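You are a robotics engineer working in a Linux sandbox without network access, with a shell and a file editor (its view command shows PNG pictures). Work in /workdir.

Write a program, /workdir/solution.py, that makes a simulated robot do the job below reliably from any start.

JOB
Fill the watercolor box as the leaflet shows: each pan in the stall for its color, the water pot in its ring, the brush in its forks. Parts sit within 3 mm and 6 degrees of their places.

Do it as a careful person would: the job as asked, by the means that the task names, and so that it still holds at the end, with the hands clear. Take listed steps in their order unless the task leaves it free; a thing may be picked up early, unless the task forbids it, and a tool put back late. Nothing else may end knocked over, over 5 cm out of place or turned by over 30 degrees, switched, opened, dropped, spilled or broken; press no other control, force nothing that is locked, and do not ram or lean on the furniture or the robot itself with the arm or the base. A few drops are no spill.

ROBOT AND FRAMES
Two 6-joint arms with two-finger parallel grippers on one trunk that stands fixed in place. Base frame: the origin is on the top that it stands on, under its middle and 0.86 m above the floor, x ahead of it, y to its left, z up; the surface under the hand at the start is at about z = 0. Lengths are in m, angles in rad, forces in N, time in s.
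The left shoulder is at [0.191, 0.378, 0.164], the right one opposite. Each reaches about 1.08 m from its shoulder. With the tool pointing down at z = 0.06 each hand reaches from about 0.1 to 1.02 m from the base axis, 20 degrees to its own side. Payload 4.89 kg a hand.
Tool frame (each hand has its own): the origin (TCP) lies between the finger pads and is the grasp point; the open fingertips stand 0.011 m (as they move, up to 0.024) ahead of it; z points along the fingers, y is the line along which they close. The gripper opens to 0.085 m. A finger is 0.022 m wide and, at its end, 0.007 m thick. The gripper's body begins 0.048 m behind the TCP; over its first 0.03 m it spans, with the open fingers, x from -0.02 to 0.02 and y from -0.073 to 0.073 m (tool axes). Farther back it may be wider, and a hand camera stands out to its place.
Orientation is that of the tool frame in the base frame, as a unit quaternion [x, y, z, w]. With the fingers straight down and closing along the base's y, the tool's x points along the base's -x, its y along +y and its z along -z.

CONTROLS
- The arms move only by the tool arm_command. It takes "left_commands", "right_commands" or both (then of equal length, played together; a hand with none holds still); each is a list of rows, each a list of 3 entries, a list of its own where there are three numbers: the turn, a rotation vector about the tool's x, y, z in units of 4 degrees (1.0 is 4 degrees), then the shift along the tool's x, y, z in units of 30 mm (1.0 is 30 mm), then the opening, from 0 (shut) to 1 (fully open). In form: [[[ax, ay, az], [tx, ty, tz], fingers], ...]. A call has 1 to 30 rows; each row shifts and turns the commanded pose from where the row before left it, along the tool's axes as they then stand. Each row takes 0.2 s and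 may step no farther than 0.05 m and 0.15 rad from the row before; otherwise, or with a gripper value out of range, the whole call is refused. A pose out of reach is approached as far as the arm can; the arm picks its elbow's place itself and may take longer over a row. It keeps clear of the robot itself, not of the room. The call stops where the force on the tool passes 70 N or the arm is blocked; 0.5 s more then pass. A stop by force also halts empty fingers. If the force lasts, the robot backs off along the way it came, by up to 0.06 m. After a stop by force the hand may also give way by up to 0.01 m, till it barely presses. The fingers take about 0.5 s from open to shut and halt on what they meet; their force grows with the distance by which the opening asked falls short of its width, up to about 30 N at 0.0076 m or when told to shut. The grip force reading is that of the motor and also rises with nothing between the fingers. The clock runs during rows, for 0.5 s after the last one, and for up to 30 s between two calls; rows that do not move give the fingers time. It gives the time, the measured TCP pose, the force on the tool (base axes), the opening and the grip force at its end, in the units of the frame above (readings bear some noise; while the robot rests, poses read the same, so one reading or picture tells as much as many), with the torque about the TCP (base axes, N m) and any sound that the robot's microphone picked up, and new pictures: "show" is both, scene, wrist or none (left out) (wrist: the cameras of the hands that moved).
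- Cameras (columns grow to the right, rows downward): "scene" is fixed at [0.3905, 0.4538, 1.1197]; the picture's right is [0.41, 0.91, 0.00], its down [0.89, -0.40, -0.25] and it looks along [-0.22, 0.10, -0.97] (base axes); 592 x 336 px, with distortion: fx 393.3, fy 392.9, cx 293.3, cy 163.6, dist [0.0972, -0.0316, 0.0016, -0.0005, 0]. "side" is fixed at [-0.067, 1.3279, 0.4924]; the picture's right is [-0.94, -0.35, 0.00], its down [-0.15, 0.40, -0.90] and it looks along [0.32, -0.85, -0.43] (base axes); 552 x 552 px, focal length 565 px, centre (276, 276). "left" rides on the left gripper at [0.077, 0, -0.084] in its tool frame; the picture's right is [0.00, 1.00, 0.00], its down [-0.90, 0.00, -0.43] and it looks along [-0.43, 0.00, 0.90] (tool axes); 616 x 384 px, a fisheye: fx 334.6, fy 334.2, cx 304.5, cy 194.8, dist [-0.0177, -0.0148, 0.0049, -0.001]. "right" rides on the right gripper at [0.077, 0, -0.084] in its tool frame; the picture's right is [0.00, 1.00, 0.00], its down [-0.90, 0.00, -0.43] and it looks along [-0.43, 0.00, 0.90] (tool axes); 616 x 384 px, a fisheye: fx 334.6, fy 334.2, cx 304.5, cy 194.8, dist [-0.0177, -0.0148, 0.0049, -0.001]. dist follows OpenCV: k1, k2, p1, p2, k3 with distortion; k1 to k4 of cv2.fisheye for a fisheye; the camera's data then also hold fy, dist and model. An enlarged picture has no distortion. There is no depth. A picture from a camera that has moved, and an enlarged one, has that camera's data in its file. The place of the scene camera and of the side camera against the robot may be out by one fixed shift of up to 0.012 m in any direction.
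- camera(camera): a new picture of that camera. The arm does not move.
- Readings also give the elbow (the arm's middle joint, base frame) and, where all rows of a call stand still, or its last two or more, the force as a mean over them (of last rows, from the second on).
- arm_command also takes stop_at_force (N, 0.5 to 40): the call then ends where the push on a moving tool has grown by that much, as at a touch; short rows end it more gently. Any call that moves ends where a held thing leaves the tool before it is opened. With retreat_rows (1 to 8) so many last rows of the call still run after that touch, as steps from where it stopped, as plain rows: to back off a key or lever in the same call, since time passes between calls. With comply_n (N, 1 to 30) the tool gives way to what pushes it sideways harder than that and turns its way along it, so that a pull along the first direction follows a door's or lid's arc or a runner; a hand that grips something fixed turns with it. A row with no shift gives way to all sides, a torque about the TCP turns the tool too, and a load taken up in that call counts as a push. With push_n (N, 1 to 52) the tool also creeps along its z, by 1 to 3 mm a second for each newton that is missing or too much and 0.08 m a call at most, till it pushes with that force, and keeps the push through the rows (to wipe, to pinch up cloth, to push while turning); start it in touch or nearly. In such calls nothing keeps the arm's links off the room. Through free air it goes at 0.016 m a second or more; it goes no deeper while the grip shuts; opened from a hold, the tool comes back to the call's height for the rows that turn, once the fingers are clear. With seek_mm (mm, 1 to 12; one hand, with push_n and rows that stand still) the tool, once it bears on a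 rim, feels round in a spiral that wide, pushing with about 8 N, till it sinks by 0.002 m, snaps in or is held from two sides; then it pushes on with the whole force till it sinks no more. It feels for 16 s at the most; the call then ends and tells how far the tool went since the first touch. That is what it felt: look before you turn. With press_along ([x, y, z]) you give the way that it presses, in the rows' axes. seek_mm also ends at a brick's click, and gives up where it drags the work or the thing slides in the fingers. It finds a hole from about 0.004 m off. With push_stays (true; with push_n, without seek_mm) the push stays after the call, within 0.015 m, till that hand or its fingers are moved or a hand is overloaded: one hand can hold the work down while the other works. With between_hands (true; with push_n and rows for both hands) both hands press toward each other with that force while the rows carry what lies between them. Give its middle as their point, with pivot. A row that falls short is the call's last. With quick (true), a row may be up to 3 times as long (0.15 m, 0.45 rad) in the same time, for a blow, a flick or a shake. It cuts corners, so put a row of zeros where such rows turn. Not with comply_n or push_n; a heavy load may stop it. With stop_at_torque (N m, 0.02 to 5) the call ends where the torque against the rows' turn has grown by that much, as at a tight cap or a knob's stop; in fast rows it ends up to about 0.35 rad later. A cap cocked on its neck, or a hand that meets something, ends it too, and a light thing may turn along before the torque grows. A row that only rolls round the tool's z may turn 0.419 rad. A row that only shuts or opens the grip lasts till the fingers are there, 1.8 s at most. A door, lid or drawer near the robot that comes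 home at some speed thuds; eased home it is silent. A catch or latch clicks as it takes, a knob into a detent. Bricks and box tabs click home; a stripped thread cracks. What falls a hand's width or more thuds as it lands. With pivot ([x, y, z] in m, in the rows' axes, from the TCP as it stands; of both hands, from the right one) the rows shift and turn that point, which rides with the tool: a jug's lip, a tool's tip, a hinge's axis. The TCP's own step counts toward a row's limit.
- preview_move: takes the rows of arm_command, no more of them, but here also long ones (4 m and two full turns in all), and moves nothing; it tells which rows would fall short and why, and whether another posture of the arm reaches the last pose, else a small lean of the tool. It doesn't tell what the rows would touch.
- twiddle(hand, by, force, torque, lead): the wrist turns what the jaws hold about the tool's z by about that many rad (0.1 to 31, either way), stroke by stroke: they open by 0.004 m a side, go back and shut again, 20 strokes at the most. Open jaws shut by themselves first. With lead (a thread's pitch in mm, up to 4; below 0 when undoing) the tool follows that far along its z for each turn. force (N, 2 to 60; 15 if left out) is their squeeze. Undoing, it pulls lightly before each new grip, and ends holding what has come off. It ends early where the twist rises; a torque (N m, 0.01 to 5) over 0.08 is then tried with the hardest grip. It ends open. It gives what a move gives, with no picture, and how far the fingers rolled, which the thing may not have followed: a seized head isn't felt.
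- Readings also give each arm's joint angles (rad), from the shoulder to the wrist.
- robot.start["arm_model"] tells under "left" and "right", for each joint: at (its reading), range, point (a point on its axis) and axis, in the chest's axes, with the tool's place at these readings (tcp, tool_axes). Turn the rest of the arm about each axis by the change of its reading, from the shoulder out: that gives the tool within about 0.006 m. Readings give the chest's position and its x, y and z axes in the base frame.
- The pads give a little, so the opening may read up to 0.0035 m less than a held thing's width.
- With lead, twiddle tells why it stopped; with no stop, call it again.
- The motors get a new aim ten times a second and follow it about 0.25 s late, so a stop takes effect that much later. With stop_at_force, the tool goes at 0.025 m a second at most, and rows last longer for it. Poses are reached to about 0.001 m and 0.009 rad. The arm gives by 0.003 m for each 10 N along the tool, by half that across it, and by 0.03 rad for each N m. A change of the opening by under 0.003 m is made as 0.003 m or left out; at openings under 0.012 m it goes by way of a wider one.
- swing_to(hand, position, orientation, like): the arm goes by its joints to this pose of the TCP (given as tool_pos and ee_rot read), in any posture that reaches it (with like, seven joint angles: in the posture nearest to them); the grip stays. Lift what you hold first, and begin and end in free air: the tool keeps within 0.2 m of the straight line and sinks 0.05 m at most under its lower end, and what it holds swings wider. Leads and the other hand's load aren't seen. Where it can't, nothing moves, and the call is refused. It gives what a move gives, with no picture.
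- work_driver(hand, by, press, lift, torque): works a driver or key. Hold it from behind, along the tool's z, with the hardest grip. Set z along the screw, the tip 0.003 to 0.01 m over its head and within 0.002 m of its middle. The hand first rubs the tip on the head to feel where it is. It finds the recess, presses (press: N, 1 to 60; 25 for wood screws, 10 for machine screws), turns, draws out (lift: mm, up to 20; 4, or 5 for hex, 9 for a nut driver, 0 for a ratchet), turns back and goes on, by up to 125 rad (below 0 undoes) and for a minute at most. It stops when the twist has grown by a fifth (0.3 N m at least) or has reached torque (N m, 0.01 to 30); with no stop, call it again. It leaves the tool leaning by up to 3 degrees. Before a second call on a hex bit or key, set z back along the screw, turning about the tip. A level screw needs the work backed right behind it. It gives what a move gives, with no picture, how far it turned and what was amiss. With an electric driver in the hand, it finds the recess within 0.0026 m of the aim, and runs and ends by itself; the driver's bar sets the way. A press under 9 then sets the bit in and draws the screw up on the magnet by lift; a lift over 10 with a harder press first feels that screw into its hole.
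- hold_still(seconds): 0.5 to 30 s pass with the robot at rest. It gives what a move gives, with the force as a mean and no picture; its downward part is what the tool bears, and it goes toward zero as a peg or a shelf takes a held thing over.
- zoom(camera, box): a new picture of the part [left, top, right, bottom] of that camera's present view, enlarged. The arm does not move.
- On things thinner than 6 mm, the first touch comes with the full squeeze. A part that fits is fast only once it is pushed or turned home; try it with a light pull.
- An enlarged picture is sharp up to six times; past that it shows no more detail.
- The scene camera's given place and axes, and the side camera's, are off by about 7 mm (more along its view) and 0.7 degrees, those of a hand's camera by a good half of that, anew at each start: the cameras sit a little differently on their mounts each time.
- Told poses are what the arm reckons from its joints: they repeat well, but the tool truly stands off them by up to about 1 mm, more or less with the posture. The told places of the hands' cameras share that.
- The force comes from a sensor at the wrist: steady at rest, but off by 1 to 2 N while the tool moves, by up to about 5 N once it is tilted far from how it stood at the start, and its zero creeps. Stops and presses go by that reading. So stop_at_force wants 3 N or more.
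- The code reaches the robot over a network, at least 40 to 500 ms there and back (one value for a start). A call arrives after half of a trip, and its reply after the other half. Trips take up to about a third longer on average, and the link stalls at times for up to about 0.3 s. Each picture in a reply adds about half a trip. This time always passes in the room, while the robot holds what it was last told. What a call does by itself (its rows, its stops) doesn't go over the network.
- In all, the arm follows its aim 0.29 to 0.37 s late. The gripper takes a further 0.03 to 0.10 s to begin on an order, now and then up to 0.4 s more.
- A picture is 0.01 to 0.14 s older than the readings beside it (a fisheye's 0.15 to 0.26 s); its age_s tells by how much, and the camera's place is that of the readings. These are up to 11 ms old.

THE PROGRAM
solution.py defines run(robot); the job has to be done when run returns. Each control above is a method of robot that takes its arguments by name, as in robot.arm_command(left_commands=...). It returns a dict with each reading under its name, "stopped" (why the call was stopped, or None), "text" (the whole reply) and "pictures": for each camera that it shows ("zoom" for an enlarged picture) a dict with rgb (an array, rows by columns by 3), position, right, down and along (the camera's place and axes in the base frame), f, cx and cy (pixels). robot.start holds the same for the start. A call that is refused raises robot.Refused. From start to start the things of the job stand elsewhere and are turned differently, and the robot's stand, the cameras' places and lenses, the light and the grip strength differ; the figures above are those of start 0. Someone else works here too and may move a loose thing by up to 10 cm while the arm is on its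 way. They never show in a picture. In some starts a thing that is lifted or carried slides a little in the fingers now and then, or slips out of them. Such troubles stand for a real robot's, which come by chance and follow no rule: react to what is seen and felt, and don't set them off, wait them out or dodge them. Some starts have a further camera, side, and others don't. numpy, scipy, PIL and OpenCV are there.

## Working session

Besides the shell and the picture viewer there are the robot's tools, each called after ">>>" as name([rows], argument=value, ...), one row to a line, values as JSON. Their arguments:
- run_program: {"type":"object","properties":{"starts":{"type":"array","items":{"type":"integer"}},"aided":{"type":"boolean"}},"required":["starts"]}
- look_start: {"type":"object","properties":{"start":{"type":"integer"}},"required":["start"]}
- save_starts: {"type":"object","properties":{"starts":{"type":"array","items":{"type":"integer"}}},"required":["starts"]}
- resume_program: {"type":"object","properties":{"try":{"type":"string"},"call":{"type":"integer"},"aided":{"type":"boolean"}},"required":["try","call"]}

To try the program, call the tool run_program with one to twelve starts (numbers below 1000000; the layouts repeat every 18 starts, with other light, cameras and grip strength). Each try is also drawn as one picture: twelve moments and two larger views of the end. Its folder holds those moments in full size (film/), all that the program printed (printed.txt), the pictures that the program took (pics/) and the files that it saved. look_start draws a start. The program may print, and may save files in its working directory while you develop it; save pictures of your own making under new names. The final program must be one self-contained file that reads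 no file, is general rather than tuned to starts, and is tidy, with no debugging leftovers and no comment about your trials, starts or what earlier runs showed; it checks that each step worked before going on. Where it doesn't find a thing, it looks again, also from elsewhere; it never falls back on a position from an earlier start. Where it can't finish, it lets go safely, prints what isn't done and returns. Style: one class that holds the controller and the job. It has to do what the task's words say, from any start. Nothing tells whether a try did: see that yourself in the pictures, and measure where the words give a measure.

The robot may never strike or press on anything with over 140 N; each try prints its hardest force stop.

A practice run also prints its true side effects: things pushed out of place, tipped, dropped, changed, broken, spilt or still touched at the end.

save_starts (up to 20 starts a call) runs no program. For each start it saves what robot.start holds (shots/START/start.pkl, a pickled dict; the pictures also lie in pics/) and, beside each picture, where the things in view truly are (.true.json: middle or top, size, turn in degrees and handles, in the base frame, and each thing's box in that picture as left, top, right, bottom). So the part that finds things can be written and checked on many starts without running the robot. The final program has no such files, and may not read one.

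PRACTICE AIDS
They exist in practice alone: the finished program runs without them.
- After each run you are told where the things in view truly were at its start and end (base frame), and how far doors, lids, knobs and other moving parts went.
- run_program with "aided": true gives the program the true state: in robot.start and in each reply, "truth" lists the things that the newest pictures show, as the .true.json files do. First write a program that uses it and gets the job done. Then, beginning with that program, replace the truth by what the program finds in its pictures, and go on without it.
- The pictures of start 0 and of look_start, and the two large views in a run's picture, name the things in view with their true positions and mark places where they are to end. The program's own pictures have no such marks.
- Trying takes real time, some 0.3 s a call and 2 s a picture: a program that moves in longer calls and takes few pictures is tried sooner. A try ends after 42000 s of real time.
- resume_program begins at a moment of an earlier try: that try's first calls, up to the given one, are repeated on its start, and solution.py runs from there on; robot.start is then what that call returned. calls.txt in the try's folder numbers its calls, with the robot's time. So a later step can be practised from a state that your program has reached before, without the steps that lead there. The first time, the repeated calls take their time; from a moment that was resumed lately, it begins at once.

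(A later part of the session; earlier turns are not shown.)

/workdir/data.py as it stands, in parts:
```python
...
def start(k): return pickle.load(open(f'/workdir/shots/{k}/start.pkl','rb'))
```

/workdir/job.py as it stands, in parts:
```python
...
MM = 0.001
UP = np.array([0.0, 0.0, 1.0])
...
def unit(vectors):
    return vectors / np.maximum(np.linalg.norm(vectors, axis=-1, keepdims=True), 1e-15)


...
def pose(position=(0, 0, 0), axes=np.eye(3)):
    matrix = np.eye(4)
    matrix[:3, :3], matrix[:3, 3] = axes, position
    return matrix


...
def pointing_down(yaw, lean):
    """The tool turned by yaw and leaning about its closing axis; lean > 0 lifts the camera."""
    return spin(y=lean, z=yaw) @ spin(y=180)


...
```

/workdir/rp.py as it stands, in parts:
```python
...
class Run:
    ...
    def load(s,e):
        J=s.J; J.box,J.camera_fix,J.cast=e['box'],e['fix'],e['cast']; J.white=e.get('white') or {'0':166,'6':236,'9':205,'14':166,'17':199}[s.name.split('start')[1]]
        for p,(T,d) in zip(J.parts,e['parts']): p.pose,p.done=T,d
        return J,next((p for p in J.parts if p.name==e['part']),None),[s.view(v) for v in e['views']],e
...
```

View /workdir/start0/pics/000_scene.png

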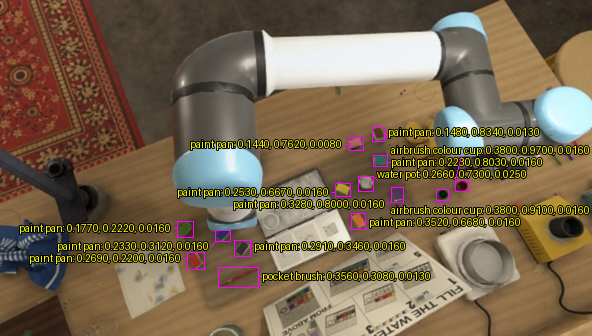

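```bash
cd /workdir && python - <<'E'
import pickle,glob
s=pickle.load(open(sorted(glob.glob('shots/*/start.pkl'))[0],'rb'))
print(s['arm_model']['left']['range'])
E
grep -h "MOVE-SHORT" runs/020_start*/dev.txt | grep -v "set_down" | cut -c1-620; sed -n 1,60p core0.py | cut -c1-220
```

```text
[[-2.96706, 2.96706], [-1.65806, 1.95477], [0.0, 0.0], [0.03491, 2.86234], [-1.15192, 4.76475], [-2.96706, 2.96706], [-3.05433, 3.05433]]
[208 462s]   MOVE-SHORT pick [ 0.   0.  34.5 -0.4 -0.1  0.2] F [-0.5, -1.8, -0.3] open 0.0481  ([-1.297, 0.187, 0.0, 2.78, 3.632, 1.339, 2.861], array([-127.,   40.]), array([342.76, 725.66,  37.21]), ["left hand out of reach, approached as far as the arm can: row 2 (row 2: the arm would meet the robot's body; short by 0.004 m and 0.0 rad)"])
[217 476s]   MOVE-SHORT pick [-0.   1.1 34.7 -0.1  0.2  0.2] F [-0.3, -1.1, 0.1] open 0.0481  ([-1.299, 0.187, 0.0, 2.779, 3.63, 1.34, 2.855], array([-127.,   40.]), array([342.75, 725.82,  37.36]), ["left hand out of reach, approached as far as the arm can: row 1 (row 1: the arm would meet the robot's body; short by 0.003 m and 0.0 rad)"])
[108 272s]   MOVE-SHORT go [  53.4 -167.1   -2.7    3.1   -2.7  -83.6] F [0.1, 0.3, -1.0] open 0.0281 stopped in row 13 (left hand): the held thing left the tool; the commanded pose is now the measured one ([-0.351, -0.339, 0.0, 2.541, 2.011, 1.618, -0.239], array([90., 15.]), array([262.21, 550.09,  80.05]), ['stopped in row 13 (left hand): the held thing left the tool; the commanded pose is now the measured one'])
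[124 358s]   MOVE-SHORT go [ 11.2  -7.6  45.9  -3.5 -37.5 -22. ] F [1.1, 0.6, 0.3] open 0.0479  ([0.353, -0.798, 0.0, 2.641, 1.806, 1.496, 0.147], array([13., 40.]), array([150.85, 227.86,  64.87]), ["left hand out of reach, approached as far as the arm can: row 3 (row 3: the arm would meet the robot's body; short by 0.006 m and 0.105 rad)"])
[307 735s]   MOVE-SHORT pick [-0.5 -0.3 -0.2 -0.2 -0.2 -0. ] F [0.4, 0.8, 0.7] open 0.028 stopped in row 6 (left hand): the held thing left the tool; the commanded pose is now the measured one ([-1.248, 0.07, 0.0, 2.248, 2.15, 1.255, 1.075], array([135.,  20.]), array([378.21, 711.74,  77.86]), ['stopped in row 6 (left hand): the held thing left the tool; the commanded pose is now the measured one'])
[270 604s]   MOVE-SHORT go [ 101.  -209.    -4.1   -0.2   -0.1  -93.5] F [-0.4, 0.3, 0.3] open 0.0283 stopped in row 5 (left hand): the held thing left the tool; the commanded pose is now the measured one ([-0.466, -0.492, 0.0, 2.646, 2.077, 1.613, -0.525], array([90.,  5.]), array([200.  , 611.66,  77.82]), ['stopped in row 5 (left hand): the held thing left the tool; the commanded pose is now the measured one'])
import itertools
import cv2
import numpy as np
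from scipy.optimize import least_squares
from scipy.spatial.transform import Rotation
UP = np.array([0.0, 0.0, 1.0])
def unit(v): return v / np.maximum(np.linalg.norm(v, axis=-1, keepdims=True), 1e-12)
def turn(v): return Rotation.from_rotvec(v).as_matrix()
def pose(position=(0, 0, 0), axes=None):
    T = np.eye(4); T[:3, 3] = position
    if axes is not None: T[:3, :3] = axes
    return T
def apply(T, points): return np.asarray(points, float) @ np.swapaxes(T[..., :3, :3], -1, -2) + T[..., None, :3, 3]
def corners(half): return np.array(list(itertools.product((-1, 1), repeat=3))) * half
def tool_axes(yaw, lean):
    return turn(UP*np.radians(yaw)) @ turn([0, np.radians(lean), 0]) @ np.diag([-1., 1, -1])
class Core:
    def __init__(s, robot):
        s.robot=robot; s.r=robot.start; s.grip=1.0
        s.base=np.add(robot.start['arm_model']['left']['point'][0], robot.start['chest position'])
        s.lens=robot.start['pictures']['left']
        s.mount=pose([0.077,0,-0.084],Rotation.from_matrix(np.array([[0,1,0],[-0.9023,0,-0.431],[-0.431,0,0.9023]]).T).as_matrix())
    def tool(s,h='left'): return pose(s.r[h+'_tool_pos'],Rotation.from_quat(s.r[h+'_ee_rot']).as_matrix())
    def arm(s,T):
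        z=T[:,:3,2]; W=T[:,:3,3]-0.242*z; d=W-s.base; r=np.hypot(d[:,0],d[:,1])
        h=np.arctan2(d[:,1],d[:,0])+np.arcsin(np.minimum(1,0.134/r))
        fw=np.c_[np.cos(h),np.sin(h),0*h]; lat=np.cross(fw,UP)
        d5=unit(np.cross(lat,z)); w1=W-0.1*d5-s.base
        u=(w1*fw).sum(1);v=w1[:,2];D=np.hypot(u,v)
        a=np.arctan2(u,v)-np.arccos(np.clip((0.425**2+D*D-0.392**2)/(2*0.425*D),-1,1))
        up=fw*np.sin(a)[:,None]+np.outer(np.cos(a),UP)
        roll=np.arctan2((np.cross(d5,T[:,:3,0])*z).sum(1),-(d5*T[:,:3,0]).sum(1))
        return W,lat,d5,up,roll,(r>0.15)&(D>0.13)&(D<0.8)&(abs(roll)<2.98)&(abs(h)<2.9)
    def body(s,lat,up):
        b=np.broadcast_to(s.base,lat.shape)
        return [(b-0.13*UP,b+0.02*UP,0.064),(b+0.04*lat,b+0.163*lat,0.04),(b+0.138*lat,b+0.138*lat+0.4*up,0.052)]
    def spheres(s,T,w=0.085):
        W,lat,d5,up,roll,ok=s.arm(T)
        S=[[0,0,z,0.04] for z in(-0.29,-0.242,-0.21,-0.18,-0.15,-0.125)]+[[0.083,0,-0.104,0.02],[-0.045,0,-0.105,0.02]]
        for g in(-1,1): S+=[[0,g*0.058,-0.075,0.022],[0,g*(0.016+w/2),-0.04,0.022],[0,g*(0.006+w/2),0.005,0.013]]
        S=np.array(S)
        P=np.concatenate([apply(T,S[:,:3]),np.stack([W-0.12*d5,W-0.1*d5-0.147*lat,W-0.1*d5-0.1*lat],1)],1)
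        return P,np.r_[S[:,3],0.04,0.04,0.04],s.body(lat,up),ok
    @staticmethod
    def segd(P,a,b):
        v=(b-a)[:,None];d=P-a[:,None]
        t=np.clip((d*v).sum(2)/(v*v).sum(2),0,1)[...,None]
        return np.linalg.norm(d-t*v,axis=2)
    def selfc(s,T,w=0.085):
        P,rad,body,ok=s.spheres(T,w)
        return np.where(ok,np.min([(s.segd(P,a,b)-r-rad).min(1) for a,b,r in body],0)-0.032,-1)
    def world(s,T):
        P,rad,_,_=s.spheres(T)
        out=np.maximum(np.maximum(P[...,0]-0.40,0.17-P[...,1]),P[...,1]-0.88)
        floor=np.clip(0.05+1.7*out,0.05,0.28)
        slope=(out>0)&(P[...,2]<0.30)
        return (np.where(slope,(P[...,2]-0.05-1.7*out)/1.97,P[...,2]-floor)-rad).min(1)
    def path(s,A,B,bulge,rise,unlean,n=40):
        t=np.linspace(0,1,n)[:,None]; hump=np.minimum(1,2.5*np.sin(np.pi*t))
        E=np.stack([A,B]); d=E[:,:3,3]-s.base
```

```bash
cd /workdir && export OMP_NUM_THREADS=1 OPENBLAS_NUM_THREADS=1 && python - <<'E'
import re,glob,numpy as np
from job import *
base=np.array([0.06,0.42,0.1641])
import pickle
s=pickle.load(open(sorted(glob.glob('shots/*/start.pkl'))[0],'rb'))
base=np.add(s["arm_model"]["left"]["point"][0],s["chest position"]);print(base)
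def span(T):
    along=T[:3,2]; wrist=T[:3,3]-.242*along; x,y,_=wrist-base
    h=np.arctan2(y,x)+np.arcsin(min(1,.134/np.hypot(x,y))); ahead=np.array([np.cos(h),np.sin(h),0]); aside=np.cross(ahead,UP); link=unit(np.cross(aside,along))
    st=wrist-.1*link-base; return np.hypot(st@ahead,st[2])
R=[]
for f in glob.glob('runs/020_*/dev.txt')+glob.glob('runs/017_*/dev.txt'):
    for l in open(f):
        if 'PLAN' in l and 'NOPLAN' not in l:
            a=[np.array(x.split(),float) for x in re.findall(r'\[([-\d\. ]+)\]',l)]
            if len(a)<4: continue
            for k in (0,1):
                T=pose(a[2+k]*MM)@pointing_down(*a[k]); R.append((round(span(T),3),k,tuple(a[k]),tuple(a[2+k]),f[5:17]))
R.sort(); print(len(R))
for r in R[:25]: print(r[0],r[1],[int(x) for x in r[2]],[int(x) for x in r[3]],r[4])
E
```

```text
[0.0599 0.4201 0.1641]
668
0.095 0 [157, 24] [267, 199, 37] 020_start222
0.096 0 [157, 24] [268, 199, 37] 017_start204
0.132 0 [128, 11] [231, 199, 37] 017_start210
0.135 0 [128, 10] [230, 201, 37] 020_start228
0.136 0 [146, 27] [404, 378, 35] 020_start218
0.138 0 [146, 27] [405, 379, 36] 017_start200
0.144 0 [-149, 29] [400, 369, 38] 017_start207
0.145 0 [-149, 29] [401, 368, 37] 020_start225
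0.145 0 [149, 25] [410, 352, 34] 020_start221
0.147 0 [-127, 40] [342, 727, 37] 020_start218
0.147 0 [-127, 40] [343, 726, 37] 020_start218
0.149 0 [-127, 40] [343, 728, 38] 017_start200
0.151 0 [149, 24] [411, 351, 35] 017_start203
0.155 1 [-89, -5] [230, 530, 54] 017_start204
0.156 1 [-90, -5] [229, 530, 55] 017_start202
0.156 1 [-90, -5] [229, 531, 55] 020_start226
0.156 1 [-90, -5] [229, 532, 55] 017_start205
0.156 1 [-90, -5] [230, 530, 55] 020_start227
0.156 1 [-90, -5] [230, 532, 54] 020_start229
0.156 1 [-90, -5] [232, 531, 54] 017_start200
0.157 1 [-90, -5] [230, 532, 55] 017_start207
0.157 1 [-90, -5] [230, 532, 55] 017_start208
0.157 1 [-90, -5] [231, 531, 55] 017_start211
0.157 1 [-90, -5] [231, 531, 55] 020_start221
0.157 1 [-90, -5] [231, 532, 55] 020_start223
```

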